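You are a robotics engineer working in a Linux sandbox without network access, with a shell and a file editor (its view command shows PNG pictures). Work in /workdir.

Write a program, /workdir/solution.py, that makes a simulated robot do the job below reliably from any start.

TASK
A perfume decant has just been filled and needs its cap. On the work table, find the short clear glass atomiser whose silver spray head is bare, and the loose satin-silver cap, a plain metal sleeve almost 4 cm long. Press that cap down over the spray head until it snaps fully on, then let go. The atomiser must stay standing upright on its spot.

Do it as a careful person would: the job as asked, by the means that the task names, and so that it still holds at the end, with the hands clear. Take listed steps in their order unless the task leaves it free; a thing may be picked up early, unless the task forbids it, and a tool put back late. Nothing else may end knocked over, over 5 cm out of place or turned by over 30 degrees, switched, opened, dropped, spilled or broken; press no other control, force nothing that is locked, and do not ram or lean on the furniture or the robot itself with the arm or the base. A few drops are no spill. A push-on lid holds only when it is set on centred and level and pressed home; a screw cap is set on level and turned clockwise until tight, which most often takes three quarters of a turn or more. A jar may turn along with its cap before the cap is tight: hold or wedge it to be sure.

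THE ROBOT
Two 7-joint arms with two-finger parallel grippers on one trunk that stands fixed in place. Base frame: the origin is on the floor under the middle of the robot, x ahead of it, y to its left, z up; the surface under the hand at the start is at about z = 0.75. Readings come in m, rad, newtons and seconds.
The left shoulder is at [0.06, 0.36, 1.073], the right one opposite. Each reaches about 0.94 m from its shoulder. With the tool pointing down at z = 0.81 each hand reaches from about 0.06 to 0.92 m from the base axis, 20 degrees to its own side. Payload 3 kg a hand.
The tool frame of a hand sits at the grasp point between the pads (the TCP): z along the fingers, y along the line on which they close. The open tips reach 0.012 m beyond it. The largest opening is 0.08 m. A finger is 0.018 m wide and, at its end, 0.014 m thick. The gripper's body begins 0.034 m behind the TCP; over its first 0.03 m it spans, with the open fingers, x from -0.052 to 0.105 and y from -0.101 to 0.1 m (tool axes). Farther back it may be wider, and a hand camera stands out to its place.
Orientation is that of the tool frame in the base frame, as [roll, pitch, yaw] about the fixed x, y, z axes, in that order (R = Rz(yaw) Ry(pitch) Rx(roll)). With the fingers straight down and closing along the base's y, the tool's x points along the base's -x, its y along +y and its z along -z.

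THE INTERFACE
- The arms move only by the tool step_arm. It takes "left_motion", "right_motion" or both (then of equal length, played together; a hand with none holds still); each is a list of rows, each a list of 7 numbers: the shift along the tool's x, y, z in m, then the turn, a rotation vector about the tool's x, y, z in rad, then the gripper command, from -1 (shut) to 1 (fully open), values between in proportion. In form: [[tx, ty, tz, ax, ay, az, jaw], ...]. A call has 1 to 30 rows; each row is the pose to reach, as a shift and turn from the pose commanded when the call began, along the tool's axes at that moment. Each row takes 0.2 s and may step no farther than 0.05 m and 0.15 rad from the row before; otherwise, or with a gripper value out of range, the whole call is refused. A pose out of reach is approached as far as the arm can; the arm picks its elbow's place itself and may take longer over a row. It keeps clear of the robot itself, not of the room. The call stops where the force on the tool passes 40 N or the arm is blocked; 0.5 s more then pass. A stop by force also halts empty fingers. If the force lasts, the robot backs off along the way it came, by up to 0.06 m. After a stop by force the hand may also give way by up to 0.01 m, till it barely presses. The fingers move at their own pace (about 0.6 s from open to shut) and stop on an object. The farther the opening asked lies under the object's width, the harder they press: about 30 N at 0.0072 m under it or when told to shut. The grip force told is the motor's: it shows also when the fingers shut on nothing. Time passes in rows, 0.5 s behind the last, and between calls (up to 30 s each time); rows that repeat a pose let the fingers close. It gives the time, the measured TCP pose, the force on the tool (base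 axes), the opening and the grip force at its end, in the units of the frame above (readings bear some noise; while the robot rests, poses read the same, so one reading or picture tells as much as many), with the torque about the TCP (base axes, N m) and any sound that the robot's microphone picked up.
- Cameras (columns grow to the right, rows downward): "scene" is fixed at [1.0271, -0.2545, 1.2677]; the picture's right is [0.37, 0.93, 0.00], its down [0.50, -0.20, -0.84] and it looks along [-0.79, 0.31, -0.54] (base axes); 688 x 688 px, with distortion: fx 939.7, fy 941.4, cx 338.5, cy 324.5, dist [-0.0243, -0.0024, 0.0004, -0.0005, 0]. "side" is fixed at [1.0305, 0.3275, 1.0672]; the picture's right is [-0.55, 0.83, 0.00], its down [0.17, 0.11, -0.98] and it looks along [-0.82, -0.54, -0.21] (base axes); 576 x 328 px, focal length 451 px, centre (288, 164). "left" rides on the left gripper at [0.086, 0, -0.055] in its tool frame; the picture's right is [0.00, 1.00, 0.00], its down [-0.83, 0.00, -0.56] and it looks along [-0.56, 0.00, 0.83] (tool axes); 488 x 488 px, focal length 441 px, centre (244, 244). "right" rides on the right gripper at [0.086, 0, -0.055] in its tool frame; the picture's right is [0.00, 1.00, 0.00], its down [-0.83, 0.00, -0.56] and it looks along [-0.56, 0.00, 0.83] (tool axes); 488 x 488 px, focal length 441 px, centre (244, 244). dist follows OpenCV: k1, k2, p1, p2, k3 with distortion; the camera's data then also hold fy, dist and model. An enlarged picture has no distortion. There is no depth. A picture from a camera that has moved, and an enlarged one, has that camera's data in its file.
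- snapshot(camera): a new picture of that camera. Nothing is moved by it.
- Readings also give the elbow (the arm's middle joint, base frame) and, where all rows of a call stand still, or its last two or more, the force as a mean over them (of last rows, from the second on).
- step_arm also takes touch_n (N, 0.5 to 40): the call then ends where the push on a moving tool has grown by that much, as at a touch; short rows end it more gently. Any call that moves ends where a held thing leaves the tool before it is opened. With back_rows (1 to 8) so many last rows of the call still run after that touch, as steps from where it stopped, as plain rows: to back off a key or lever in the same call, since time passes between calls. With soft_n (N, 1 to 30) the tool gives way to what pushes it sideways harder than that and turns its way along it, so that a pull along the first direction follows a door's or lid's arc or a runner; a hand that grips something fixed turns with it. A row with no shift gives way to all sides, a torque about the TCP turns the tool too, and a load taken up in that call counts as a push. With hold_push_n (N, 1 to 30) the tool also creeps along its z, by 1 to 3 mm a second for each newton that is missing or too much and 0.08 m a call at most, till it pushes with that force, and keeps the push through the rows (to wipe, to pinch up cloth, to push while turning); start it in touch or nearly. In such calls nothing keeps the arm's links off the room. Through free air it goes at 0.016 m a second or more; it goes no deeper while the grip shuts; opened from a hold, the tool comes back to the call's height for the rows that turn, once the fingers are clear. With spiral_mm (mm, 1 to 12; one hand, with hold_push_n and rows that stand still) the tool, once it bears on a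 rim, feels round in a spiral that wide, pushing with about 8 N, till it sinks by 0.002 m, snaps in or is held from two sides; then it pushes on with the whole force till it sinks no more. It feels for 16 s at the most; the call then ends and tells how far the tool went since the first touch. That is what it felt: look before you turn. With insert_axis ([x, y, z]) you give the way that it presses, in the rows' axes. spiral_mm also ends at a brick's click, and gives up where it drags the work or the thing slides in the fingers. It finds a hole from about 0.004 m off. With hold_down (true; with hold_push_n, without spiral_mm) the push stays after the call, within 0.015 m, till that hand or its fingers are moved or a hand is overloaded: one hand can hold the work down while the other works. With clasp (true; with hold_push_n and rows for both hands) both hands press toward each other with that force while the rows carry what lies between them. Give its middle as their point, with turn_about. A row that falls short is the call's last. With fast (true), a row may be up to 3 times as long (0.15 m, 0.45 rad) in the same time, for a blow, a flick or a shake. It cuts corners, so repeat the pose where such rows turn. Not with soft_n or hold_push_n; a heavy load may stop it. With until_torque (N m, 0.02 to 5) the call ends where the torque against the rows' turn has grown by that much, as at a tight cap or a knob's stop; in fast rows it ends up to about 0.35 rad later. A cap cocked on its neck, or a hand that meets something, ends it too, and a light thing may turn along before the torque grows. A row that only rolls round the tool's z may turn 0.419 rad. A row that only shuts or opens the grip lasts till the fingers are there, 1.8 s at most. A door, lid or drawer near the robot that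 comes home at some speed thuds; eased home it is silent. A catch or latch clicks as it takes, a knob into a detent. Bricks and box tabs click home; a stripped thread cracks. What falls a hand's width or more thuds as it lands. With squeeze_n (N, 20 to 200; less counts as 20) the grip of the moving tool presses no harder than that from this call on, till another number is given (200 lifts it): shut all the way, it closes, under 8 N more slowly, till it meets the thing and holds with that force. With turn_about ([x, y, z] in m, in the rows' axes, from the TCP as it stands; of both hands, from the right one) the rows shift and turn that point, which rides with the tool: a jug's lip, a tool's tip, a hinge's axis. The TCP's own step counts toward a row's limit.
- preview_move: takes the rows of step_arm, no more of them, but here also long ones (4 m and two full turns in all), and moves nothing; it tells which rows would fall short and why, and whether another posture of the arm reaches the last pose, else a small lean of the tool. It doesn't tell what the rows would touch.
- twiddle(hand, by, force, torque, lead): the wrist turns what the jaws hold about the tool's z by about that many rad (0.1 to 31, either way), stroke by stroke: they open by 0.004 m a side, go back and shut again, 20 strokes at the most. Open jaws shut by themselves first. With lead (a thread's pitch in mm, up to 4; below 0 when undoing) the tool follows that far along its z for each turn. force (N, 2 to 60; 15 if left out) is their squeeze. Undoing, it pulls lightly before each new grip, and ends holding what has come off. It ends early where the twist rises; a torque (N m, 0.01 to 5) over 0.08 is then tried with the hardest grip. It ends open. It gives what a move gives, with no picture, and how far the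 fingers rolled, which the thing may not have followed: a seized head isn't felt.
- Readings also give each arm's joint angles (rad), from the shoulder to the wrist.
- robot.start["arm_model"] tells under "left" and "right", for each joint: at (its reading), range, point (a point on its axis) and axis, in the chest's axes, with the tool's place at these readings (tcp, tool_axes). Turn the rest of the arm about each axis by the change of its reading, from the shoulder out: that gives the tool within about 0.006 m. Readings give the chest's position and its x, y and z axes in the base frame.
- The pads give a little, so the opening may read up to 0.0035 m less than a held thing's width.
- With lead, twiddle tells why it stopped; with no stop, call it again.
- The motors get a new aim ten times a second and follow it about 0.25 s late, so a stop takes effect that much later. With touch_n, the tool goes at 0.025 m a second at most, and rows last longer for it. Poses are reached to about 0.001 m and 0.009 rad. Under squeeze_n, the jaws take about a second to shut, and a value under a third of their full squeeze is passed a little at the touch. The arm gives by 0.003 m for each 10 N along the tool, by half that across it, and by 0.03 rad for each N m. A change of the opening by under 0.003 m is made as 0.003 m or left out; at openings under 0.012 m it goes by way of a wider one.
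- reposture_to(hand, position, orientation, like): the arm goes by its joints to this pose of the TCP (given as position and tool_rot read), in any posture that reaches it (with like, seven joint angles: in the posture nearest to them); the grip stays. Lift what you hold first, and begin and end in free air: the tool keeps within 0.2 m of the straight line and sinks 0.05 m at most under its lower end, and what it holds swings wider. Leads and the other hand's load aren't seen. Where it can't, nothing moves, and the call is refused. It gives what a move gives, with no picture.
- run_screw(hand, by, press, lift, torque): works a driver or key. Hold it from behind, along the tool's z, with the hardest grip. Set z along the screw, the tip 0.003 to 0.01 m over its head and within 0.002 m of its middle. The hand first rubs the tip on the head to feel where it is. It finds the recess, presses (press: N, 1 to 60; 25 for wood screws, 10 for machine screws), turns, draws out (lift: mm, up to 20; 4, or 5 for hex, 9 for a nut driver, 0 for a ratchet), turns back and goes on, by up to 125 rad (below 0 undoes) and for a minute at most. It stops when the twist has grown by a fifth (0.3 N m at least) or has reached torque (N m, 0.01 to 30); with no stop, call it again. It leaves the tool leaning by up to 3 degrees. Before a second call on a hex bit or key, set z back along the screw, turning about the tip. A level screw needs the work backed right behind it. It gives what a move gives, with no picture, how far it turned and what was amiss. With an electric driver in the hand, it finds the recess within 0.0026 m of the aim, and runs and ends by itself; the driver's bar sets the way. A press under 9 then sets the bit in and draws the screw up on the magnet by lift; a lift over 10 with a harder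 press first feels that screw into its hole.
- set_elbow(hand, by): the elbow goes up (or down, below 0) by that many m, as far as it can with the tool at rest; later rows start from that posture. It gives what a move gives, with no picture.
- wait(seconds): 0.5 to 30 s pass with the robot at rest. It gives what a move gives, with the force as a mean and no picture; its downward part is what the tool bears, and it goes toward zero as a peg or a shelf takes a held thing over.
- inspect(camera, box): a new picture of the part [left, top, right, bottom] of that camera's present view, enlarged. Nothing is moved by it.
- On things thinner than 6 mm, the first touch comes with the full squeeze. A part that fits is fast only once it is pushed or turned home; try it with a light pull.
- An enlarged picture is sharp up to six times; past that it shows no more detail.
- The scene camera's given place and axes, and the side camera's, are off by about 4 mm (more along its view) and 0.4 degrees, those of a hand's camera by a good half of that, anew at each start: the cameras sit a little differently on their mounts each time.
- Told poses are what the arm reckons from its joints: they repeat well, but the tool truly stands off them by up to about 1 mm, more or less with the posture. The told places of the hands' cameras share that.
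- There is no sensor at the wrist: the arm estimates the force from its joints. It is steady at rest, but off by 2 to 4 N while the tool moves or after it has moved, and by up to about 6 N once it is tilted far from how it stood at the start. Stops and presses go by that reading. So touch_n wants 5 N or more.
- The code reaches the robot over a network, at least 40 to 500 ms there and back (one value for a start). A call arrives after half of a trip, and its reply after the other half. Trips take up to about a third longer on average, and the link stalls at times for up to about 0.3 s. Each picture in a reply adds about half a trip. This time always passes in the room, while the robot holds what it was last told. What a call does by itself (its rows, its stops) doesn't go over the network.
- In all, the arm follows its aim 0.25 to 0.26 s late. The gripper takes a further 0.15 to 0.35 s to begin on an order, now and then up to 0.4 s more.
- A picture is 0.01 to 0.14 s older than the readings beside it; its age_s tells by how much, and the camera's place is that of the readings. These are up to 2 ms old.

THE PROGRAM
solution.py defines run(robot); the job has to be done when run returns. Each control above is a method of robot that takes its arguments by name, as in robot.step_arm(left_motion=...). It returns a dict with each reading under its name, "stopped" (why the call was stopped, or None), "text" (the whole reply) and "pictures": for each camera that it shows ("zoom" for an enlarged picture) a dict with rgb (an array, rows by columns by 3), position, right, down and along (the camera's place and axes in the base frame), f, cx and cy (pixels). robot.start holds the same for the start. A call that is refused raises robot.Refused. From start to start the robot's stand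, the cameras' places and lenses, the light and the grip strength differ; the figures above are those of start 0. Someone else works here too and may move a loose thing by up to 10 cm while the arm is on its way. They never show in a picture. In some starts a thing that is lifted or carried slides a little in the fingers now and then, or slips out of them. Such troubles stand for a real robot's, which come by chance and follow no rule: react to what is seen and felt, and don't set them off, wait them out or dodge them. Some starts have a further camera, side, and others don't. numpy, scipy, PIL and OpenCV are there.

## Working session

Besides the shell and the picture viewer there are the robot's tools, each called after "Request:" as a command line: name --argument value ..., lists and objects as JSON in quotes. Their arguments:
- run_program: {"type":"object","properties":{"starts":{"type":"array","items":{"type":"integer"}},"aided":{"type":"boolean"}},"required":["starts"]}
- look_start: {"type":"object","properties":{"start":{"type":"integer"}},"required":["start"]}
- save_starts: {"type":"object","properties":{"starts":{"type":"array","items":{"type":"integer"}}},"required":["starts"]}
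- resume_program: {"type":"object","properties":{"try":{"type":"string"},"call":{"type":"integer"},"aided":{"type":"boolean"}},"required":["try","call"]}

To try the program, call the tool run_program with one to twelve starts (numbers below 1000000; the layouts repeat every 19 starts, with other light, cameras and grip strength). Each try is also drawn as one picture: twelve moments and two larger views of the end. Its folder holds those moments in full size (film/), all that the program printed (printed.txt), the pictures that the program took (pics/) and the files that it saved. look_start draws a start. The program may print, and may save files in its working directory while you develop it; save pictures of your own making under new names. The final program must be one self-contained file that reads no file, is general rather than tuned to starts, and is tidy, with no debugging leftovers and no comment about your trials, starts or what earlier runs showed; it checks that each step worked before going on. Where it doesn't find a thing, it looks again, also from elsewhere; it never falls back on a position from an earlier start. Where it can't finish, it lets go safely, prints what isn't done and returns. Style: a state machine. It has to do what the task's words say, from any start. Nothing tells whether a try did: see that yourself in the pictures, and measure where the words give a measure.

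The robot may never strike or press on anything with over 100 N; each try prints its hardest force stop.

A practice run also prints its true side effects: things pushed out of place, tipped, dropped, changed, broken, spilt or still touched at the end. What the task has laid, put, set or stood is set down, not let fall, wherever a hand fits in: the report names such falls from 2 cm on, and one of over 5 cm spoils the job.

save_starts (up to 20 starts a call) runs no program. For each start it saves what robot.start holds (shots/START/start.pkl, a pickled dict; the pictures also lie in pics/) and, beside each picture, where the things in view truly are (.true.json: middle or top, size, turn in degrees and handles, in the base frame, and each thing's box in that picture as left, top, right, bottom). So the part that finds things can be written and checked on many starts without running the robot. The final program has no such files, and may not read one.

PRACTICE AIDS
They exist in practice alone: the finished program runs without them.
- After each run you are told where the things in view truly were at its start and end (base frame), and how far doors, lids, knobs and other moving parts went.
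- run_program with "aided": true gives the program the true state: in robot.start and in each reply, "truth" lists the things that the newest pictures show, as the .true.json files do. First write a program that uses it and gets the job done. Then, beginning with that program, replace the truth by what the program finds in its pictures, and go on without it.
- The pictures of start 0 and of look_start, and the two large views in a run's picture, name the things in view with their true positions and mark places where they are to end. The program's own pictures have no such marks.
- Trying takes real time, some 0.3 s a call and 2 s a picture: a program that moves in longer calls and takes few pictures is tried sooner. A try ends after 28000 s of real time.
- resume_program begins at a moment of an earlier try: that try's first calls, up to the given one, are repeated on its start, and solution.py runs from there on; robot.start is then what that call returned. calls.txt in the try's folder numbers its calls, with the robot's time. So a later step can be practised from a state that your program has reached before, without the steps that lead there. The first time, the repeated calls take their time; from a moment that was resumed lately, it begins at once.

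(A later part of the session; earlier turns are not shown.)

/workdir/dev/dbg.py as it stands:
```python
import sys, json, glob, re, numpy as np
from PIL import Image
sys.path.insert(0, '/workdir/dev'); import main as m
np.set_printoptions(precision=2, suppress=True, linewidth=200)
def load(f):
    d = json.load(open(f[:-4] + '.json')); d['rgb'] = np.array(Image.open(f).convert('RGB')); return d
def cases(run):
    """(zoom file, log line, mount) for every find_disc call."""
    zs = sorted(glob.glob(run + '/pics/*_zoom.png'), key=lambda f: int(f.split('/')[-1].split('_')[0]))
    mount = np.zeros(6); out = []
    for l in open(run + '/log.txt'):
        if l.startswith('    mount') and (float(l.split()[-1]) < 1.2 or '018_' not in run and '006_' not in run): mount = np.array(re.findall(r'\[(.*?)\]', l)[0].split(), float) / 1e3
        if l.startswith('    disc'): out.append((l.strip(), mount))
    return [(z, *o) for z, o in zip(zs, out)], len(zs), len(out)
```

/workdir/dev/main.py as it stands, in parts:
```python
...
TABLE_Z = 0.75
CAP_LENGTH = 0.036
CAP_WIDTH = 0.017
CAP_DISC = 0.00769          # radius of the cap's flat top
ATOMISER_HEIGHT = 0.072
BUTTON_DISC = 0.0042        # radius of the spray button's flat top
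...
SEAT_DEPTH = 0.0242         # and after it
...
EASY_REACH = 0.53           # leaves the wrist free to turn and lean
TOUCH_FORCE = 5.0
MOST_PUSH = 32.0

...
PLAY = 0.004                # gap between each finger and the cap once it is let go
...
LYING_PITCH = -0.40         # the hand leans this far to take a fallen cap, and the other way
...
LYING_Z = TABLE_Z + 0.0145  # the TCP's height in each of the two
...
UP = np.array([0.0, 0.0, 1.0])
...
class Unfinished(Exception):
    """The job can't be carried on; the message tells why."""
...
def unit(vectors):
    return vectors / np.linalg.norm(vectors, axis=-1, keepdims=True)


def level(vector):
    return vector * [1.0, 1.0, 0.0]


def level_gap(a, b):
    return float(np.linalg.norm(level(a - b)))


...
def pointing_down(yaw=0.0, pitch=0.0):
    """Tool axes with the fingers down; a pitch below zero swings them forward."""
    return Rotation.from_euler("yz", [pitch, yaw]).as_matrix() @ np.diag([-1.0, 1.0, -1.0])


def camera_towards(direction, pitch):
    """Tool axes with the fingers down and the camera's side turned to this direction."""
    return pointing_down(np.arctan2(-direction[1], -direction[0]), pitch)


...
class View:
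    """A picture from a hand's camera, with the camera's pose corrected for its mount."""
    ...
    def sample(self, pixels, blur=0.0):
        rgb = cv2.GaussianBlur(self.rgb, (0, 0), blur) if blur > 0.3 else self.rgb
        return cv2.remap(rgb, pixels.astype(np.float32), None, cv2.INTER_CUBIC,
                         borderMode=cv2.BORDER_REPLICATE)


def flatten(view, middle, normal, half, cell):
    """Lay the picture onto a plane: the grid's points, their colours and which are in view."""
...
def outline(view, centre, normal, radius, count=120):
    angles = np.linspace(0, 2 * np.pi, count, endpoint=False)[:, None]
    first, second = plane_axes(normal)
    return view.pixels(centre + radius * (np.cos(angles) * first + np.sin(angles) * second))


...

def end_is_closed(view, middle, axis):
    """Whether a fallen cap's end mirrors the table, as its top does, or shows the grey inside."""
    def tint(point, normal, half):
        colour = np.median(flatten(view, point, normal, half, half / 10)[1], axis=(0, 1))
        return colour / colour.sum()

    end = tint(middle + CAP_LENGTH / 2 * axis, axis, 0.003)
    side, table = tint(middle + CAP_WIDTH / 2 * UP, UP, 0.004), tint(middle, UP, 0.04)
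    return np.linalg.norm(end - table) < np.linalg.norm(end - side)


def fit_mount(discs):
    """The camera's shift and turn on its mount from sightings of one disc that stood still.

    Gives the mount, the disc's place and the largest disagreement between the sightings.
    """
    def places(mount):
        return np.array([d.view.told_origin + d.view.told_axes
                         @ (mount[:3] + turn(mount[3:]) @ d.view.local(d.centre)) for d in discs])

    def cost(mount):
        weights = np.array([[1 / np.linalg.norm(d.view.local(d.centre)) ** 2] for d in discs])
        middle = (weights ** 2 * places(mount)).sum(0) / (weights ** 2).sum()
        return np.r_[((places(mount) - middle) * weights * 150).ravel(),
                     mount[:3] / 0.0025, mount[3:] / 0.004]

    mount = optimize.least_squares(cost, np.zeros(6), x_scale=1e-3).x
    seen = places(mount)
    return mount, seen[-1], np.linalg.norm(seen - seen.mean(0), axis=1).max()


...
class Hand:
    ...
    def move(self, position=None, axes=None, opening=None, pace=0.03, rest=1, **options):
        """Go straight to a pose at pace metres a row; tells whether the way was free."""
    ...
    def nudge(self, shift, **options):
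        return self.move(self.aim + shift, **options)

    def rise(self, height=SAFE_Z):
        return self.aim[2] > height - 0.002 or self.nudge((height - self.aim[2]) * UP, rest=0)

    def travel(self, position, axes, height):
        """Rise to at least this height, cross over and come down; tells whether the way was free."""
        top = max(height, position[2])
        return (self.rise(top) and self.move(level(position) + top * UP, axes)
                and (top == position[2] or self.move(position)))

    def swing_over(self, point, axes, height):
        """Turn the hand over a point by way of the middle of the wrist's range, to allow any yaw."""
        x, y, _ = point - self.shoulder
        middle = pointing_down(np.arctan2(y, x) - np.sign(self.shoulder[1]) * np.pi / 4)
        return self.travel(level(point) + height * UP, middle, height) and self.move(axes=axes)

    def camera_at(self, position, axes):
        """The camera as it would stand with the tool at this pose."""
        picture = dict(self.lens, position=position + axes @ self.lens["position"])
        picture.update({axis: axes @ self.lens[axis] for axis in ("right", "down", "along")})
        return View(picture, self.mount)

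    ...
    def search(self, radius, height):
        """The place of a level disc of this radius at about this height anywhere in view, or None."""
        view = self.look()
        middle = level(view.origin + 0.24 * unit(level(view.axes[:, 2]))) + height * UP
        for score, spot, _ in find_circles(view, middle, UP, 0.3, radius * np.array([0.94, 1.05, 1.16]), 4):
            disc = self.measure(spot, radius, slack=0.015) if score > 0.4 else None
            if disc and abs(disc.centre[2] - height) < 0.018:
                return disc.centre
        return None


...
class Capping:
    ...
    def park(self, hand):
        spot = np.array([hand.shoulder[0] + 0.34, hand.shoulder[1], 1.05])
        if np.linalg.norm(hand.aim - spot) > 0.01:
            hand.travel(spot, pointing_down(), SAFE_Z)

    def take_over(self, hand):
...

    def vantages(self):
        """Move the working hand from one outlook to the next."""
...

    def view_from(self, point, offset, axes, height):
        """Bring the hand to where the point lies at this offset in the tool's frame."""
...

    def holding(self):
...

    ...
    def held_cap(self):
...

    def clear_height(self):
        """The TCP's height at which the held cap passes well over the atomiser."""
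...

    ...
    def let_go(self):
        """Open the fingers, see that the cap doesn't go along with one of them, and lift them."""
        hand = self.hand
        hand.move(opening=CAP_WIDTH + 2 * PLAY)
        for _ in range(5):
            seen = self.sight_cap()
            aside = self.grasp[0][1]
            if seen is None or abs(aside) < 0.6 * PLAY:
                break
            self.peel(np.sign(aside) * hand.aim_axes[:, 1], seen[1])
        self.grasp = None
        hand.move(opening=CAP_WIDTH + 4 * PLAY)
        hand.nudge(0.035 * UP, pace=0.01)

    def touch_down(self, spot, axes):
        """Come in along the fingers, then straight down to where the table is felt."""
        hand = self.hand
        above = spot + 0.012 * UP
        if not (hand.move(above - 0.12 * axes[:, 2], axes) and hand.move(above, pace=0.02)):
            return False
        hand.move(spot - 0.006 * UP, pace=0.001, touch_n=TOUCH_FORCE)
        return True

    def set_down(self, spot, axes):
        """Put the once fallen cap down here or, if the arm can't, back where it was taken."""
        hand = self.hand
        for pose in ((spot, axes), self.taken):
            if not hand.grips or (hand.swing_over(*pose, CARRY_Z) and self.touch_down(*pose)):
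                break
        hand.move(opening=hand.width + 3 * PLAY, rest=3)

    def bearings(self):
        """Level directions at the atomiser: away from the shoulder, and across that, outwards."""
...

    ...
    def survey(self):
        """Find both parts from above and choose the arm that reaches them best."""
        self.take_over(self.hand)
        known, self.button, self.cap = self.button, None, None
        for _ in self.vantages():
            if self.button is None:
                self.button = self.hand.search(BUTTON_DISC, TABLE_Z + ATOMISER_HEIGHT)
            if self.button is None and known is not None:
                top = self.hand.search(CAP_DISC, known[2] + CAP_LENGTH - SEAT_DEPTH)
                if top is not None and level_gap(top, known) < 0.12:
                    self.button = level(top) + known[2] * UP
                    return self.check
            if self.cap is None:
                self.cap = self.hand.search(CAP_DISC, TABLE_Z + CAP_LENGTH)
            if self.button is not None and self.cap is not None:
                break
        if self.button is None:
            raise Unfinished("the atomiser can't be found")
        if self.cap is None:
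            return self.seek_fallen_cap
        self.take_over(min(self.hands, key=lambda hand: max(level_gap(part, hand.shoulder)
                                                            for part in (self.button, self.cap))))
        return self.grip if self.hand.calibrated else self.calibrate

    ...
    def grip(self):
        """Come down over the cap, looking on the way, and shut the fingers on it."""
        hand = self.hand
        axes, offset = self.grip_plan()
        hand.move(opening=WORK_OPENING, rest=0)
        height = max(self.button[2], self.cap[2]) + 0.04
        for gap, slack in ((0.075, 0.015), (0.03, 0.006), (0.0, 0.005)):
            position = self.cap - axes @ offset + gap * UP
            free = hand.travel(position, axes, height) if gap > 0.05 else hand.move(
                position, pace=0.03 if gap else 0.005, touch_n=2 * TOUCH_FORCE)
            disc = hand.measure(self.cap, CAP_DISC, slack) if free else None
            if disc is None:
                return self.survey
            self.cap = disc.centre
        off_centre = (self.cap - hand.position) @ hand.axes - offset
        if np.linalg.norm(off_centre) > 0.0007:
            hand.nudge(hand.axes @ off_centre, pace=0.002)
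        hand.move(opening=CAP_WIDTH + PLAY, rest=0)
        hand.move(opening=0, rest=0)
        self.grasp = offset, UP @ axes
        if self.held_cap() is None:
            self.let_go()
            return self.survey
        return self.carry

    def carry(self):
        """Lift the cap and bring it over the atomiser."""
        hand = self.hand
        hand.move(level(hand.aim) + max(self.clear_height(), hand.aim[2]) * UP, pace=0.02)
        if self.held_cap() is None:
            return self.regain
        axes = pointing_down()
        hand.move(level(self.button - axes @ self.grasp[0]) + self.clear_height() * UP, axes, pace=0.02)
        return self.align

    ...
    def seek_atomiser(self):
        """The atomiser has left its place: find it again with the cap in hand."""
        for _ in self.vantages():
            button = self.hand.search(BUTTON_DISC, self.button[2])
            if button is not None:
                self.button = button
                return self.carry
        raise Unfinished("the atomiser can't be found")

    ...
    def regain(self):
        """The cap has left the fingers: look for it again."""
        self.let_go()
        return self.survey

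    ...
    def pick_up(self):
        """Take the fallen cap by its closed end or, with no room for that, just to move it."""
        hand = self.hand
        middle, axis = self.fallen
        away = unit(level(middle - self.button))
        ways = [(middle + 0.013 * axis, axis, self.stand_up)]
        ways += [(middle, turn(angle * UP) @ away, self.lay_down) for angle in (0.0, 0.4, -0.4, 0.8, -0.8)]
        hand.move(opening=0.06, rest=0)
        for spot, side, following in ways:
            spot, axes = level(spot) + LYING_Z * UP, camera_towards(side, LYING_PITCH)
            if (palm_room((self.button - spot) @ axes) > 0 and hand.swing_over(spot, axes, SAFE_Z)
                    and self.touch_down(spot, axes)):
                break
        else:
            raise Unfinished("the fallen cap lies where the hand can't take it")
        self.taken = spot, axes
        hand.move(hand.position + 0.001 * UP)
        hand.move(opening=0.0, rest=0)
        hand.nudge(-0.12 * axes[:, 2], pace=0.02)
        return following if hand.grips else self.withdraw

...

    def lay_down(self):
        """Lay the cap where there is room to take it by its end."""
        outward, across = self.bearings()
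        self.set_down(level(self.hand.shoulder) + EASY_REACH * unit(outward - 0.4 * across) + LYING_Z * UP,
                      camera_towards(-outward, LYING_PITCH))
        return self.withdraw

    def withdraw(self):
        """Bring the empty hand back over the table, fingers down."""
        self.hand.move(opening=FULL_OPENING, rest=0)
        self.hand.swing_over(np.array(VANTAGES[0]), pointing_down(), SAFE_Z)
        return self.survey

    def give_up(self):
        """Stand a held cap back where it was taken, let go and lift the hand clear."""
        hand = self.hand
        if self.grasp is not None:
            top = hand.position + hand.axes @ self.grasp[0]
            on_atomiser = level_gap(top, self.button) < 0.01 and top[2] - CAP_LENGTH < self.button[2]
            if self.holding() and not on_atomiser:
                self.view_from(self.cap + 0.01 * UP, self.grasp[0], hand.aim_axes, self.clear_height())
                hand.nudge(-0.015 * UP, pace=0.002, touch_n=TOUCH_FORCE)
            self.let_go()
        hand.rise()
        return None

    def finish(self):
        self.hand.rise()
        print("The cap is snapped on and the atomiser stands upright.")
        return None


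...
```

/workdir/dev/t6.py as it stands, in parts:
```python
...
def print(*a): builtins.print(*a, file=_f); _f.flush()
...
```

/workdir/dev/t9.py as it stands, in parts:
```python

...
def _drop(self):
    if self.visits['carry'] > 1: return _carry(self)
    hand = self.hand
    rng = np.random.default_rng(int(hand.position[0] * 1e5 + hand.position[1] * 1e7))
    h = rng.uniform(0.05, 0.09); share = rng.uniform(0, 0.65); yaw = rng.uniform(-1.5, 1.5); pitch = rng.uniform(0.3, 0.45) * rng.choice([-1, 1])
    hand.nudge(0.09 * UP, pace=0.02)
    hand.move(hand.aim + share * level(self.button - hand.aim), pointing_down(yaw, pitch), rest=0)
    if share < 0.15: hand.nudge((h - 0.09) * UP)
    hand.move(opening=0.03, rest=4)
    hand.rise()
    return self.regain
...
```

Request:
run_program --starts '[20,21,23,25,26]' --aided true

```text
start 20: the program ran to its end; ended at 124 s after 102 calls; force stops 0; side effects: none; picture: runs/026_start20/film.png
truly, at the start (base frame, m): spray pump middle [0.62, -0.04, 0.787], turned 90.0 degrees; short silver-capped atomiser button middle [0.62, -0.04, 0.817], slid to -0.0 (shut 0.0, open 0.003); toner cap middle [0.851, -0.214, 0.918], turned 178.0 degrees; long satin overcap middle [0.62, 0.1, 0.768], turned 90.0 degrees; short silver-capped perfume atomiser middle [0.62, -0.04, 0.777], turned 90.0 degrees; lettered box lid middle [0.722, -0.454, 0.778], turned 91.0 degrees; test tube middle [0.852, 0.192, 0.832], turned 90.0 degrees; toner bottle middle [0.851, -0.214, 0.835], turned 178.0 degrees; test tube middle [0.85, 0.167, 0.832], turned 90.0 degrees; test tube middle [0.853, 0.217, 0.832], turned 90.0 degrees; test tube middle [0.848, 0.142, 0.832], turned 90.0 degrees; flat gift box middle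 [0.722, -0.454, 0.77], turned 91.0 degrees; test tube middle [0.846, 0.117, 0.832], turned 90.0 degrees; square sample cap middle [0.882, 0.215, 0.838], turned 98.0 degrees; wide sample cap middle [0.877, 0.14, 0.82], turned 90.0 degrees; flacon cap middle [0.829, -0.129, 0.764], turned 93.0 degrees
truly, at the end (base frame, m): spray pump middle [0.62, -0.04, 0.787], turned 90.0 degrees; long satin overcap middle [0.62, -0.04, 0.816], turned 14.0 degrees; short silver-capped atomiser button middle [0.62, -0.04, 0.817], slid to -0.0 (shut 0.0, open 0.003); short silver-capped perfume atomiser middle [0.62, -0.04, 0.777], turned 90.0 degrees; toner cap middle [0.851, -0.214, 0.918], turned 178.0 degrees; flacon cap middle [0.833, -0.021, 0.764], turned 84.0 degrees; flacon cap middle [0.829, -0.129, 0.764], turned 93.0 degrees; test tube middle [0.846, 0.117, 0.832], turned 90.0 degrees; test tube middle [0.848, 0.142, 0.832], turned 90.0 degrees; toner bottle middle [0.851, -0.214, 0.835], turned 178.0 degrees; dropper cap middle [0.896, 0.049, 0.806], turned 125.0 degrees; test tube middle [0.85, 0.167, 0.832], turned 90.0 degrees; black perfume flacon middle [0.886, -0.027, 0.764], turned 84.0 degrees; green perfume flacon middle [0.881, -0.126, 0.764], turned 93.0 degrees; dropper bottle middle [0.896, 0.049, 0.785], turned 125.0 degrees; dropper cap middle [0.916, 0.084, 0.804], turned 120.0 degrees
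truly, parts that move: short silver-capped atomiser button slides from 0 (shut) to 3 (open) mm: -0 at the start, -0 to -0 on the way, -0 at the end
The cap is snapped on and the atomiser stands upright.
survey calibrate grip regain none none survey grip carry align lower | press heard: snap check finish

start 21: the program ran to its end; ended at 102 s after 99 calls; force stops 0; side effects: none; picture: runs/026_start21/film.png
truly, at the start (base frame, m): spray pump middle [0.52, -0.09, 0.787], turned 90.0 degrees; toner cap middle [0.751, -0.264, 0.918], turned 178.0 degrees; short silver-capped atomiser button middle [0.52, -0.09, 0.817], slid to -0.0 (shut 0.0, open 0.003); toner bottle middle [0.751, -0.264, 0.835], turned 178.0 degrees; short silver-capped perfume atomiser middle [0.52, -0.09, 0.777], turned 90.0 degrees; sample cap middle [0.783, -0.239, 0.815], turned 90.0 degrees; sample cap middle [0.792, -0.261, 0.814], turned 90.0 degrees; flacon cap middle [0.729, -0.179, 0.764], turned 93.0 degrees; test tube middle [0.753, 0.167, 0.832], turned 90.0 degrees; test tube middle [0.752, 0.142, 0.832], turned 90.0 degrees; wide sample cap middle [0.808, -0.26, 0.813], turned 90.0 degrees; white-capped sample tube middle [0.783, -0.239, 0.781], turned 90.0 degrees; test tube middle [0.75, 0.117, 0.832], turned 90.0 degrees; square sample cap middle [0.782, 0.165, 0.838], turned 98.0 degrees; square sample cap middle [0.781, 0.14, 0.842], turned 86.0 degrees; yellow-capped sample tube middle [0.792, -0.261, 0.781], turned 90.0 degrees
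truly, at the end (base frame, m): spray pump middle [0.52, -0.09, 0.787], turned 91.0 degrees; long satin overcap middle [0.52, -0.09, 0.816], turned 73.0 degrees; short silver-capped atomiser button middle [0.52, -0.09, 0.817], slid to -0.0 (shut 0.0, open 0.003); short silver-capped perfume atomiser middle [0.52, -0.09, 0.777], turned 91.0 degrees; toner cap middle [0.751, -0.264, 0.918], turned 178.0 degrees; flacon cap middle [0.733, -0.071, 0.764], turned 84.0 degrees; flacon cap middle [0.729, -0.179, 0.764], turned 93.0 degrees; test tube middle [0.746, 0.067, 0.832], turned 90.0 degrees; test tube middle [0.748, 0.092, 0.832], turned 90.0 degrees; toner bottle middle [0.751, -0.264, 0.835], turned 178.0 degrees; dropper cap middle [0.797, 0.0, 0.806], turned 125.0 degrees; sample cap middle [0.783, -0.239, 0.815], turned 90.0 degrees; test tube middle [0.75, 0.117, 0.832], turned 90.0 degrees; black perfume flacon middle [0.786, -0.077, 0.764], turned 84.0 degrees; large storage basket middle [0.626, 0.482, 0.83], turned 89.0 degrees; wide sample cap middle [0.777, 0.09, 0.82], turned 90.0 degrees
truly, parts that move: short silver-capped atomiser button slides from 0 (shut) to 3 (open) mm: -0 at the start, -0 to -0 on the way, -0 at the end
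The cap is snapped on and the atomiser stands upright.
survey calibrate grip heard: thud regain none none survey grip carry align lower | press heard: snap check finish

start 23: the program ran to its end; ended at 146 s after 111 calls; force stops 0; side effects: none; picture: runs/026_start23/film.png
truly, at the start (base frame, m): spray pump middle [0.62, -0.09, 0.787], turned 90.0 degrees; short silver-capped atomiser button middle [0.62, -0.09, 0.817], slid to -0.0 (shut 0.0, open 0.003); short silver-capped perfume atomiser middle [0.62, -0.09, 0.777], turned 90.0 degrees; toner cap middle [0.851, -0.264, 0.918], turned 178.0 degrees; long satin overcap middle [0.62, 0.05, 0.768], turned 90.0 degrees; toner bottle middle [0.851, -0.264, 0.835], turned 178.0 degrees; test tube middle [0.852, 0.142, 0.832], turned 90.0 degrees; test tube middle [0.85, 0.117, 0.832], turned 90.0 degrees; test tube middle [0.853, 0.167, 0.832], turned 90.0 degrees; test tube middle [0.848, 0.092, 0.832], turned 90.0 degrees; test tube middle [0.846, 0.067, 0.832], turned 90.0 degrees; square sample cap middle [0.882, 0.165, 0.838], turned 98.0 degrees; flacon cap middle [0.829, -0.179, 0.764], turned 93.0 degrees; lettered box lid middle [0.722, -0.504, 0.778], turned 91.0 degrees; sample cap middle [0.883, -0.239, 0.815], turned 90.0 degrees; wide sample cap middle [0.877, 0.09, 0.82], turned 90.0 degrees
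truly, at the end (base frame, m): spray pump middle [0.62, -0.09, 0.787], turned 90.0 degrees; long satin overcap middle [0.62, -0.09, 0.816], turned 64.0 degrees; short silver-capped atomiser button middle [0.62, -0.09, 0.817], slid to -0.0 (shut 0.0, open 0.003); short silver-capped perfume atomiser middle [0.62, -0.09, 0.777], turned 90.0 degrees; toner cap middle [0.851, -0.264, 0.918], turned 178.0 degrees; flacon cap middle [0.833, -0.071, 0.764], turned 84.0 degrees; flacon cap middle [0.829, -0.179, 0.764], turned 93.0 degrees; test tube middle [0.846, 0.067, 0.832], turned 90.0 degrees; test tube middle [0.848, 0.092, 0.832], turned 90.0 degrees; toner bottle middle [0.851, -0.264, 0.835], turned 178.0 degrees; dropper cap middle [0.897, 0.0, 0.806], turned 125.0 degrees; sample cap middle [0.883, -0.239, 0.815], turned 90.0 degrees; test tube middle [0.85, 0.117, 0.832], turned 90.0 degrees; black perfume flacon middle [0.886, -0.077, 0.764], turned 84.0 degrees; wide sample cap middle [0.877, 0.09, 0.82], turned 90.0 degrees; green perfume flacon middle [0.881, -0.176, 0.764], turned 93.0 degrees
truly, parts that move: short silver-capped atomiser button slides from 0 (shut) to 3 (open) mm: -0 at the start, -0 to -0 on the way, -0 at the end
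The cap is snapped on and the atomiser stands upright.
survey calibrate grip heard: thud regain none PEEL none PEEL none PEEL none none survey grip carry align lower | press heard: snap check finish

start 25: the program ran to its end; ended at 440 s after 257 calls; force stops 0; side effects: decant work overcap tipped; picture: runs/026_start25/film.png
truly, at the start (base frame, m): spray pump middle [0.52, -0.09, 0.787], turned 90.0 degrees; toner cap middle [0.751, -0.264, 0.918], turned 178.0 degrees; test tube middle [0.75, 0.117, 0.832], turned 90.0 degrees; test tube middle [0.752, 0.142, 0.832], turned 90.0 degrees; test tube middle [0.748, 0.092, 0.832], turned 90.0 degrees; test tube middle [0.753, 0.167, 0.832], turned 90.0 degrees; test tube middle [0.746, 0.067, 0.832], turned 90.0 degrees; square sample cap middle [0.781, 0.14, 0.842], turned 86.0 degrees; square sample cap middle [0.782, 0.165, 0.838], turned 98.0 degrees; long satin overcap middle [0.52, 0.05, 0.768], turned 90.0 degrees; wide sample cap middle [0.777, 0.09, 0.82], turned 90.0 degrees; toner bottle middle [0.751, -0.264, 0.835], turned 178.0 degrees; yellow-capped sample vial middle [0.781, 0.14, 0.798], turned 86.0 degrees; test tube rack middle [0.763, 0.104, 0.786], turned 86.0 degrees; red-capped sample vial middle [0.782, 0.165, 0.796], turned 98.0 degrees; gold-capped sample vial middle [0.777, 0.09, 0.787], turned 90.0 degrees
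truly, at the end (base frame, m): spray pump middle [0.52, -0.09, 0.787], turned 90.0 degrees; long satin overcap middle [0.354, -0.254, 0.758], turned 164.0 degrees; short silver-capped atomiser button middle [0.52, -0.09, 0.817], slid to -0.0 (shut 0.0, open 0.003); short silver-capped perfume atomiser middle [0.52, -0.09, 0.777], turned 90.0 degrees; lettered box lid middle [0.622, -0.504, 0.778], turned 91.0 degrees; toner cap middle [0.751, -0.264, 0.918], turned 178.0 degrees; flat gift box middle [0.622, -0.504, 0.77], turned 91.0 degrees; toner bottle middle [0.751, -0.264, 0.835], turned 178.0 degrees; flacon cap middle [0.729, -0.179, 0.764], turned 93.0 degrees; flacon cap middle [0.733, -0.071, 0.764], turned 84.0 degrees; sample cap middle [0.783, -0.239, 0.815], turned 90.0 degrees
truly, parts that move: short silver-capped atomiser button slides from 0 (shut) to 3 (open) mm: -0 at the start, -0 to -0 on the way, -0 at the end
Not done: the cap is not known to be snapped on, as the fallen cap lies where the hand can't take it.
survey calibrate grip regain none none survey > seek_fallen_cap size_up closed pick_up | lay_down > noswing > noswing heard: thud withdraw > noswing survey > seek_fallen_cap size_up closed pick_up | SLIP withdraw survey > seek_fallen_cap size_up closed pick_up | stand_up SLIP noswing withdraw survey > seek_fallen_cap size_up > closed pick_up > noswing > noswing > noswing > noswing > noswing > noswing give_up

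start 26: the program ran to its end; ended at 440 s after 300 calls; force stops 0; side effects: decant work overcap tipped; picture: runs/026_start26/film.png
truly, at the start (base frame, m): spray pump middle [0.57, -0.09, 0.787], turned 90.0 degrees; toner cap middle [0.801, -0.264, 0.918], turned 178.0 degrees; toner bottle middle [0.801, -0.264, 0.835], turned 178.0 degrees; test tube middle [0.803, 0.167, 0.832], turned 90.0 degrees; test tube middle [0.802, 0.142, 0.832], turned 90.0 degrees; short silver-capped atomiser button middle [0.57, -0.09, 0.817], slid to -0.0 (shut 0.0, open 0.003); test tube middle [0.8, 0.117, 0.832], turned 90.0 degrees; sample cap middle [0.833, -0.239, 0.815], turned 90.0 degrees; test tube middle [0.798, 0.092, 0.832], turned 90.0 degrees; square sample cap middle [0.831, 0.14, 0.842], turned 86.0 degrees; test tube middle [0.796, 0.067, 0.832], turned 90.0 degrees; square sample cap middle [0.832, 0.165, 0.838], turned 98.0 degrees; wide sample cap middle [0.858, -0.26, 0.813], turned 90.0 degrees; long satin overcap middle [0.57, 0.05, 0.768], turned 90.0 degrees; flacon cap middle [0.779, -0.179, 0.764], turned 93.0 degrees; wide sample cap middle [0.827, 0.09, 0.82], turned 90.0 degrees
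truly, at the end (base frame, m): spray pump middle [0.571, -0.089, 0.787], turned 90.0 degrees; long satin overcap middle [0.438, -0.159, 0.768], turned -152.0 degrees; short silver-capped atomiser button middle [0.571, -0.089, 0.817], slid to -0.0 (shut 0.0, open 0.003); short silver-capped perfume atomiser middle [0.571, -0.089, 0.777], turned 90.0 degrees; toner cap middle [0.801, -0.264, 0.918], turned 178.0 degrees; large storage basket middle [0.676, 0.482, 0.83], turned 89.0 degrees; flacon cap middle [0.779, -0.179, 0.764], turned 93.0 degrees; toner bottle middle [0.801, -0.264, 0.835], turned 178.0 degrees; flacon cap middle [0.783, -0.071, 0.764], turned 84.0 degrees; white wiping cloth middle [0.675, 0.42, 0.754], its own corners [[0.738, 0.364, 0.754], [0.72, 0.492, 0.754], [0.611, 0.477, 0.754], [0.629, 0.348, 0.755]], 100% lying open; sample cap middle [0.833, -0.239, 0.815], turned 90.0 degrees; white-capped sample tube middle [0.833, -0.239, 0.781], turned 90.0 degrees; test tube middle [0.796, 0.067, 0.832], turned 90.0 degrees; green perfume flacon middle [0.831, -0.176, 0.764], turned 93.0 degrees
truly, parts that move: short silver-capped atomiser button slides from 0 (shut) to 3 (open) mm: -0 at the start, -0 to 0.5 on the way, -0 at the end
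Not done: the cap is not known to be snapped on, as the step 'align' keeps failing.
survey calibrate grip heard: thud regain none none survey > seek_fallen_cap size_up closed pick_up | stand_up | withdraw survey grip carry align lower heard: click | align lower heard: click | align lower heard: click | align lower | align lower | align lower heard: click | align lower heard: click | align lower heard: click | align lower | align lower heard: click | align lower heard: click | align lower heard: click | align lower heard: click | align lower heard: click | align lower heard: click | align lower heard: click | align lower | align lower heard: click | align lower heard: click | align lower | give_up |
```

```bash
cd /workdir; cat > dev/pk.py <<'E'
import sys, pickle, re, numpy as np
from PIL import Image, ImageDraw
def sheet(items, out, cols, size):
    W = Image.new('RGB', (cols * size, ((len(items) - 1) // cols + 1) * size))
    for k, (lab, rgb) in enumerate(items):
        im = Image.fromarray(np.uint8(rgb)).resize((size, size)); ImageDraw.Draw(im).text((3, 3), lab, fill=(255, 255, 0)); W.paste(im, (k % cols * size, k // cols * size))
    W.save(out)
def index_of(run, word):
    """picture indices current at log lines containing word (aided logs: one truth line per picture)"""
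    pics = pickle.load(open(run + '/pics.pkl', 'rb')); out = []; n = -1
    for l in open(run + '/log.txt'):
        if l.startswith('    disc'): n = int(l.split()[1])
        if l.startswith('    bar') or l.startswith('    closed'): n += 1
        if word in l: out.append(n)
    return pics, out
E
python3 - <<'E'
import sys; sys.path.insert(0,'dev')
from pk import *
import glob
items=[]
for r in ['runs/026_start26','runs/026_start25','runs/025_start20']:
    fs=sorted(glob.glob(r+'/pics/*_zoom.png'), key=lambda f:int(f.split('/')[-1].split('_')[0]))
    k=0; res=[]
    for l in open(r+'/log.txt'):
        if l.startswith('    disc'): k+=1
        if l.startswith('    closed'): res.append((k,l.split()[1])); k+=1
    for k,c in res[:2]: items.append((r[5:]+' '+c, np.array(Image.open(fs[k]).convert('RGB'))))
p,i=index_of('runs/026_start26','== carry')
print(i)
p,i=index_of('runs/026_start26','== grip')
for k in (1,3,4): items.append(('inverted?',p[i[1]+k]['rgb']))
p,i=index_of('runs/026_start23','-- peel')
for k in i[:2]: items.append(('peel',p[k]['rgb']))
sheet(items,'/tmp/m.png',5,300)
E
grep -B2 -m1 -e '-- peel' runs/026_start23/log.txt | cut -c1-150;  grep -B1 closed runs/026_start26/log.txt | cut -c1-150; awk '/== lay_down/{n++} n==1' runs/026_start25/log.txt | head -5 | cut -c1-260; grep "^    bar" runs/026_start25/log.txt | grep -v None | cut -c1-100
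```

```text
[53]
    disc 14 0.00769 c [626.87 -21.45 963.58] n [-24.8   -6.54] share 0.72
    held [-3.41  2.6   8.72] rim-button [ 22.56  72.14 108.44]
  -- peel
    truth [(' overcap', [0.587, -0.035, 0.758], 90, 36.0), ('atomiser', [0.57, -0.09, 0.777], 0, 90.0)]
    closed True [-0.56  0.83 -0.  ]
== lay_down right
  140.9 r p[526.4  33.8 880.3] e[-0.97 -0.53  0.3 ] F[-1.0, -1.6, -2.4] w0.0382 g30.7 
  142.8 r p[509.2  36.4 880.4] e[0. 0. 0.] F[0.2, 1.2, -0.7] w0.0382 g30.9 ['right hand out of reach, approached as far as the arm can: row 4 (row 4: joint 2, 7 at its end (1 is at the sh']
    swing False [509.2  36.4 880.4] [1.77, 1.723, -1.714, 1.628, 1.346, 1.861, 2.077]
  144.0 r p[509.1  35.1 880.3] e[0. 0. 0.] F[-0.4, 1.0, -0.6] w0.0382 g30.7 ['right hand out of reach, approached as far as the arm can: row 1 (row 1: joint 2, 7 at its end (1 is at the sh']
    bar (array([525.87, -10.35, 758.5 ]), array([ 0.9 ,  0.44, -0.  ]))
    bar (array([524.87, -12.35, 758.5 ]), array([ 0.9 ,  0.44, -0.  ]))
    bar (array([461.59,  31.81, 758.5 ]), array([ 1.  ,  0.07, -0.  ]))
    bar (array([457.59,  31.31, 758.5 ]), array([ 0.99,  0.13, -0.  ]))
    bar (array([438.19,  22.49, 758.5 ]), array([ 0.97,  0.26, -0.  ]))
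    bar (array([441.69,  23.49, 758.5 ]), array([ 0.97,  0.26, -0.  ]))
    bar (array([ 355.03, -253.29,  758.5 ]), array([ 0.26,  0.97, -0.  ]))
    bar (array([ 351.03, -253.79,  758.5 ]), array([ 0.26,  0.97, -0.  ]))
```

View /tmp/m.png

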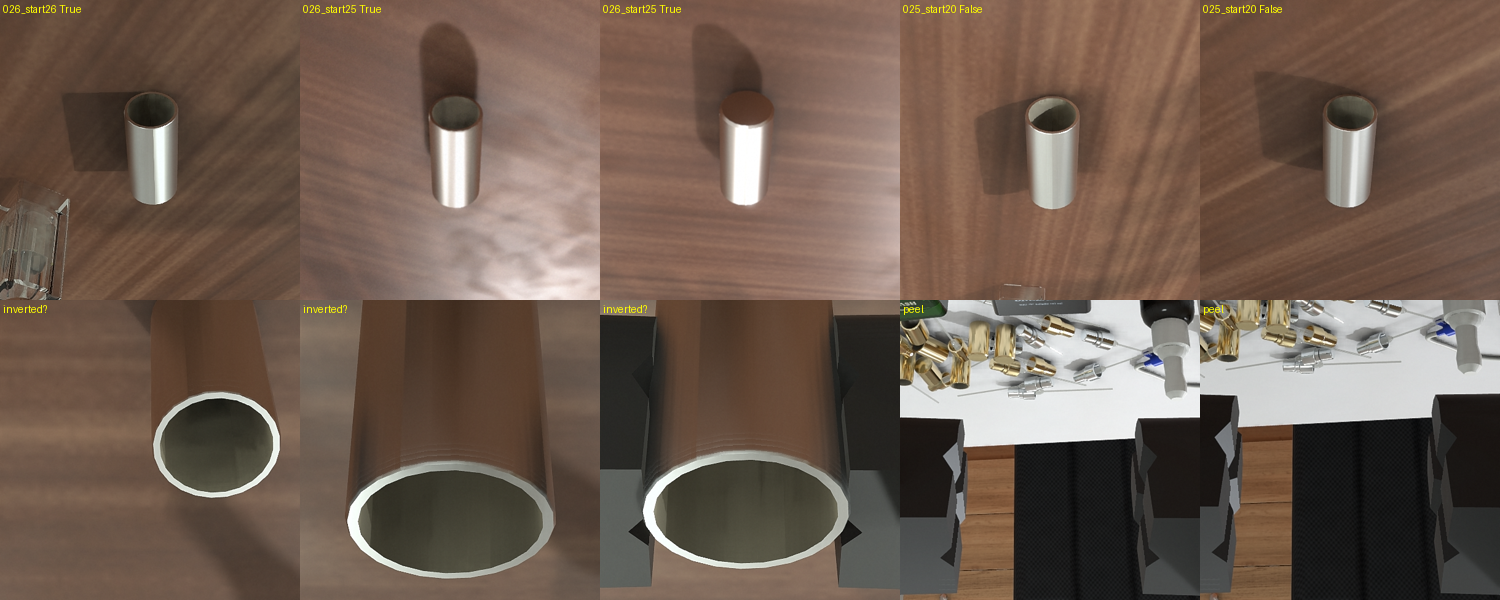

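```bash
cd /workdir; grep -B1 "left the tool" runs/026_start25/log.txt | cut -c1-150; cd dev; cat > ends.py <<'E'
from dbg import *
from main import *
import pickle
def col(view, point, normal, half): return np.median(flatten(view, point, normal, half, half / 10)[1], axis=(0, 1))
print('lying: verdict, end, table, ratio')
for r in sorted(glob.glob('../runs/02[456]_start*')):
    fs = sorted(glob.glob(r + '/pics/*_zoom.png'), key=lambda f: int(f.split('/')[-1].split('_')[0])); k = 0; mount = np.zeros(6); n = 0
    for l in open(r + '/log.txt'):
        if l.startswith('    mount'): mount = np.array(re.findall(r'\[(.*?)\]', l)[0].split(), float) / 1e3
        if l.startswith('    disc'): k += 1
        if l.startswith('    bar (a'): mid = np.array(re.findall(r'\[(.*?)\]', l)[0].split(','), float) / 1e3
        if l.startswith('    closed'):
            ax = unit(np.array(re.findall(r'\[(.*?)\]', l)[0].split(), float)); v = View(load(fs[k]), mount); k += 1; n += 1
            if n > 3: continue
            e, t = col(v, mid + 0.018 * ax, ax, 0.003), col(v, mid, UP, 0.04)
            red = lambda c: np.log(c[0] / c[1])
            print(r[8:], l.split()[1], e.round(), t.round(), round(red(e), 2), round(red(t), 2), round(red(e) / red(t), 2))
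res = []
for r in sorted(glob.glob('../runs/02[13]_start*')) + ['../runs/026_start26']:
    pics = pickle.load(open(r + '/pics.pkl', 'rb')); mount = np.zeros(6); st = ''; g = 0
    for l in open(r + '/log.txt'):
        if l.startswith('== '): st = l.split()[1]; g += st == 'grip'
        if l.startswith('    mount'): mount = np.array(re.findall(r'\[(.*?)\]', l)[0].split(), float) / 1e3
        if l.startswith('    disc') and '0.00769 c' in l and st in ('survey', 'grip'):
            v = View(pics[int(l.split()[1])], mount); c = np.array(re.findall(r'\[(.*?)\]', l)[0].split(), float) / 1e3
            b = lambda f: np.median(v.sample(outline(v, c, UP, f * CAP_DISC)[None]).mean(-1))
            res.append((r[8:], st, b(0.6) / b(1.05), b(0.6)))
for st in ('survey', 'grip'):
    print(st, np.percentile([x[2] for x in res if x[1] == st and '026' not in x[0]], [0, 10, 50, 100]), np.array([x[2] for x in res if x[1] == st and '026' in x[0]]))
E
python3 ends.py
```

```text
  237.4 l p[444.5  27.6 766.1] e[-0.3 -1.   0.3] F[0.6, 0.3, -0.8] w0.0158 g31.3 
  239.3 l p[413.4  23.8 840.6] e[0. 0. 0.] F[-1.1, -1.0, 0.6] w0.0 g18.0 ['stopped in row 5 (left hand): the held thing left the tool; the commanded p
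--
  339.1 r p[385.3   9.2 880.1] e[0.94 0.19 0.1 ] F[0.0, 0.3, 1.0] w0.0158 g31.3 
  342.1 r p[ 388.2 -165.8  879.9] e[0. 0. 0.] F[0.1, -0.2, 0.4] w0.0 g23.9 ['stopped in row 11 (right hand): the held thing left the tool; the command
lying: verdict, end, table, ratio
024_start20 True [119.  86.  68.] [128.  94.  75.] 0.32 0.31 1.05
024_start20 True [109.  79.  61.] [124.  92.  74.] 0.32 0.3 1.07
024_start20 True [117.  86.  67.] [127.  93.  75.] 0.31 0.31 1.01
024_start21 True [98. 70. 54.] [106.  74.  57.] 0.33 0.36 0.94
024_start21 True [62. 58. 48.] [119.  98.  87.] 0.05 0.19 0.27
024_start21 True [61. 58. 47.] [123. 102.  91.] 0.05 0.19 0.29
024_start22 True [73. 70. 60.] [127. 109. 104.] 0.05 0.15 0.35
024_start22 True [73. 52. 41.] [126. 108. 104.] 0.35 0.16 2.24
024_start22 True [71. 51. 40.] [124. 106. 102.] 0.35 0.16 2.17
024_start23 True [74. 55. 46.] [106.  83.  75.] 0.3 0.24 1.21
024_start23 True [38. 37. 31.] [125. 114. 111.] 0.03 0.1 0.26
025_start20 False [74. 70. 56.] [131.  97.  77.] 0.06 0.3 0.2
025_start20 False [79. 75. 63.] [106.  79.  63.] 0.05 0.3 0.16
025_start23 False [54. 53. 46.] [108.  86.  77.] 0.02 0.22 0.1
025_start23 True [60. 43. 34.] [132. 120. 117.] 0.34 0.1 3.4
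025_start23 True [78. 55. 42.] [87. 65. 53.] 0.35 0.3 1.19
026_start25 True [75. 68. 57.] [139. 114. 104.] 0.09 0.19 0.44
026_start25 True [81. 52. 39.] [135. 103.  89.] 0.43 0.26 1.64
026_start25 True [73. 47. 34.] [132. 102.  90.] 0.44 0.25 1.73
026_start26 True [32. 29. 21.] [91. 69. 55.] 0.09 0.27 0.34
survey [1.7  1.86 2.17 2.45] [2.19 0.37]
grip [1.43 1.6  1.93 2.18] [1.99 1.86 1.53 1.96 0.26 0.29 0.33 0.31]
```

```bash
cd /workdir; python3 - <<'E'
s=open('dev/main.py').read()
def rep(a,b):
    global s
    assert s.count(a)==1,(s.count(a),a)
    s=s.replace(a,b)
def between(a,b,new):
    global s
    i=s.index(a); j=s.index(b,i); s=s[:i]+new+s[j:]
between('def end_is_closed(','def fit_mount','''def end_is_closed(view, middle, axis):
    """Whether a fallen cap's end mirrors the brown table, as its top does, or shows the grey inside."""
    def redness(point, normal, half):
        colours = flatten(view, point, normal, half, half / 15)[1].clip(1)
        return np.log(colours[..., 0] / colours[..., 1])

    end, table = redness(middle + CAP_LENGTH / 2 * axis, axis, 0.003), redness(middle, UP, 0.04)
    return np.median(end) > 0.6 * np.percentile(table, 80)


def is_hollow(disc):
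    """Whether a cap stands upside down, showing a bright rim round its dark inside."""
    inside, rim = (np.median(disc.view.sample(outline(disc.view, disc.centre, UP, share * CAP_DISC)[None]))
                   for share in (0.6, 1.05))
    return inside < 0.7 * rim


''')
between('    def swing_over(','    def camera_at','''    def swing_over(self, point, axes, height):
        """Turn the hand over a point, by way of the middle of the wrist's range if it has to turn far."""
        x, y, _ = point - self.shoulder
        middle = pointing_down(np.arctan2(y, x) - np.sign(self.shoulder[1]) * np.pi / 4)
        return (Rotation.from_matrix(middle.T @ axes).magnitude() < WRIST_RANGE
                and self.travel(level(point) + height * UP, middle, height) and self.move(axes=axes))

'''.replace(", by way of the middle of the wrist's range if it has to turn far"," by way of the middle of the wrist's range; tells whether it could"))
rep('TOUCH_FORCE = 5.0\n','WRIST_RANGE = 2.55          # radians of turn either way from the middle\nTOUCH_FORCE = 5.0\n')
rep('''"""The place of a level disc of this radius at about this height anywhere in view, or None."""''','''"""A level disc of this radius at about this height anywhere in view, or None."""''')
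rep('''            if disc and abs(disc.centre[2] - height) < 0.018:
                return disc.centre
''','''            if disc and abs(disc.centre[2] - height) < 0.018:
                return disc
''')
between('        known, self.button, self.cap = self.button, None, None','        self.take_over(min(self.hands, key=lambda hand: max(','''        hand, button, cap = self.hand, None, None
        for _ in self.vantages():
            button = button or hand.search(BUTTON_DISC, TABLE_Z + ATOMISER_HEIGHT)
            cap = cap or hand.search(CAP_DISC, TABLE_Z + CAP_LENGTH)
            if button and cap:
                break
            if not (button or cap) and self.visits["carry"]:
                seated = hand.search(CAP_DISC, self.button[2] + CAP_LENGTH - SEAT_DEPTH)
                if seated and level_gap(seated.centre, self.button) < 0.12:
                    self.button = level(seated.centre) + self.button[2] * UP
                    return self.check
        if not button:
            raise Unfinished("the atomiser can't be found")
        self.button = button.centre
        if not cap:
            return self.seek_fallen_cap
        if is_hollow(cap):
            self.fallen = cap.centre, -UP
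            return self.pick_up
        self.cap = cap.centre
''')
rep('''            if button is not None:
                self.button = button
''','''            if button:
                self.button = button.centre
''')
rep('''        ways = [(middle + 0.013 * axis, axis, self.stand_up)]
''','''        ways = [(middle + 0.013 * axis, axis, self.stand_up)] if axis[2] == 0 else []
''')
between('    def lay_down(','    def withdraw','''    def lay_down(self):
        """Lay the cap where there is room to take it by its end; one upside down is leaned to tip."""
        outward, across = self.bearings()
        spot = level(self.hand.shoulder) + EASY_REACH * unit(outward - 0.4 * across) + LYING_Z * UP
        pitch = LYING_PITCH if self.fallen[1][2] == 0 else -LYING_PITCH
        self.set_down(spot, camera_towards(-outward, pitch))
        return self.withdraw

''')
rep('''                break
        hand.move(opening=hand.width + 3 * PLAY, rest=3)
''','''                break
        else:
            hand.move(level(hand.aim) + LYING_Z * UP, pace=0.003, touch_n=TOUCH_FORCE)
        hand.move(opening=hand.width + 3 * PLAY, rest=3)
''')
rep('''        hand.move(opening=CAP_WIDTH + 2 * PLAY)
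        for _ in range(5):
''','''        looks = 5 if self.holding() else 0
        hand.move(opening=CAP_WIDTH + 2 * PLAY)
        for _ in range(looks):
''')
rep('''    def touch_down(self, spot, axes):''','''    def put_back(self):
        """Let go of the cap, first standing it back where it was taken if it hangs in the air."""
        hand = self.hand
        rim = hand.position + hand.axes @ self.grasp[0] - CAP_LENGTH * UP
        on_atomiser = level_gap(rim, self.button) < 0.01 and rim[2] < self.button[2]
        if self.holding() and rim[2] > TABLE_Z + 0.005 and not on_atomiser:
            self.view_from(self.cap + 0.01 * UP, self.grasp[0], hand.aim_axes, self.clear_height())
            hand.nudge(-0.015 * UP, pace=0.002, touch_n=TOUCH_FORCE)
        self.let_go()

    def touch_down(self, spot, axes):''')
rep('''        if self.held_cap() is None:
            self.let_go()
            return self.survey
        return self.carry
''','''        return self.carry if self.held_cap() else self.regain
''')
rep('''        """The cap has left the fingers: look for it again."""
        self.let_go()
''','''        """The cap has left the fingers or isn't seen in them: start on it afresh."""
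        self.put_back()
''')
between('    def give_up(self):','    def finish(self):','''    def give_up(self):
        """Let go safely and lift the hand clear."""
        if self.grasp is not None:
            self.put_back()
        self.hand.rise()
        return None

''')
rep("spot = np.array([hand.shoulder[0] + 0.34, hand.shoulder[1], 1.05])","spot = np.array([hand.shoulder[0] + 0.34, 1.4 * hand.shoulder[1], 1.07])")
rep('''        hand.move(level(self.button - axes @ self.grasp[0]) + self.clear_height() * UP, axes, pace=0.02)
''','''        hand.move(level(self.button - axes @ self.grasp[0]) + self.clear_height() * UP, axes, pace=0.02)
''')
open('dev/main.py','w').write(s)
t=open('dev/t9.py').read()
t=t.replace("pitch = rng.uniform(0.3, 0.45)","pitch = rng.uniform(0.5, 0.7)").replace("    hand.rise()\n","    hand.rise(); hand.move(axes=pointing_down())\n").replace("hand.nudge(0.09 * UP","hand.nudge(0.1 * UP")
open('dev/t9.py','w').write(t)
E
cat dev/main.py dev/wrap.py dev/t9.py > solution.py; python3 -c "import solution"; rm -f log.txt
```

```text
(no output)
```

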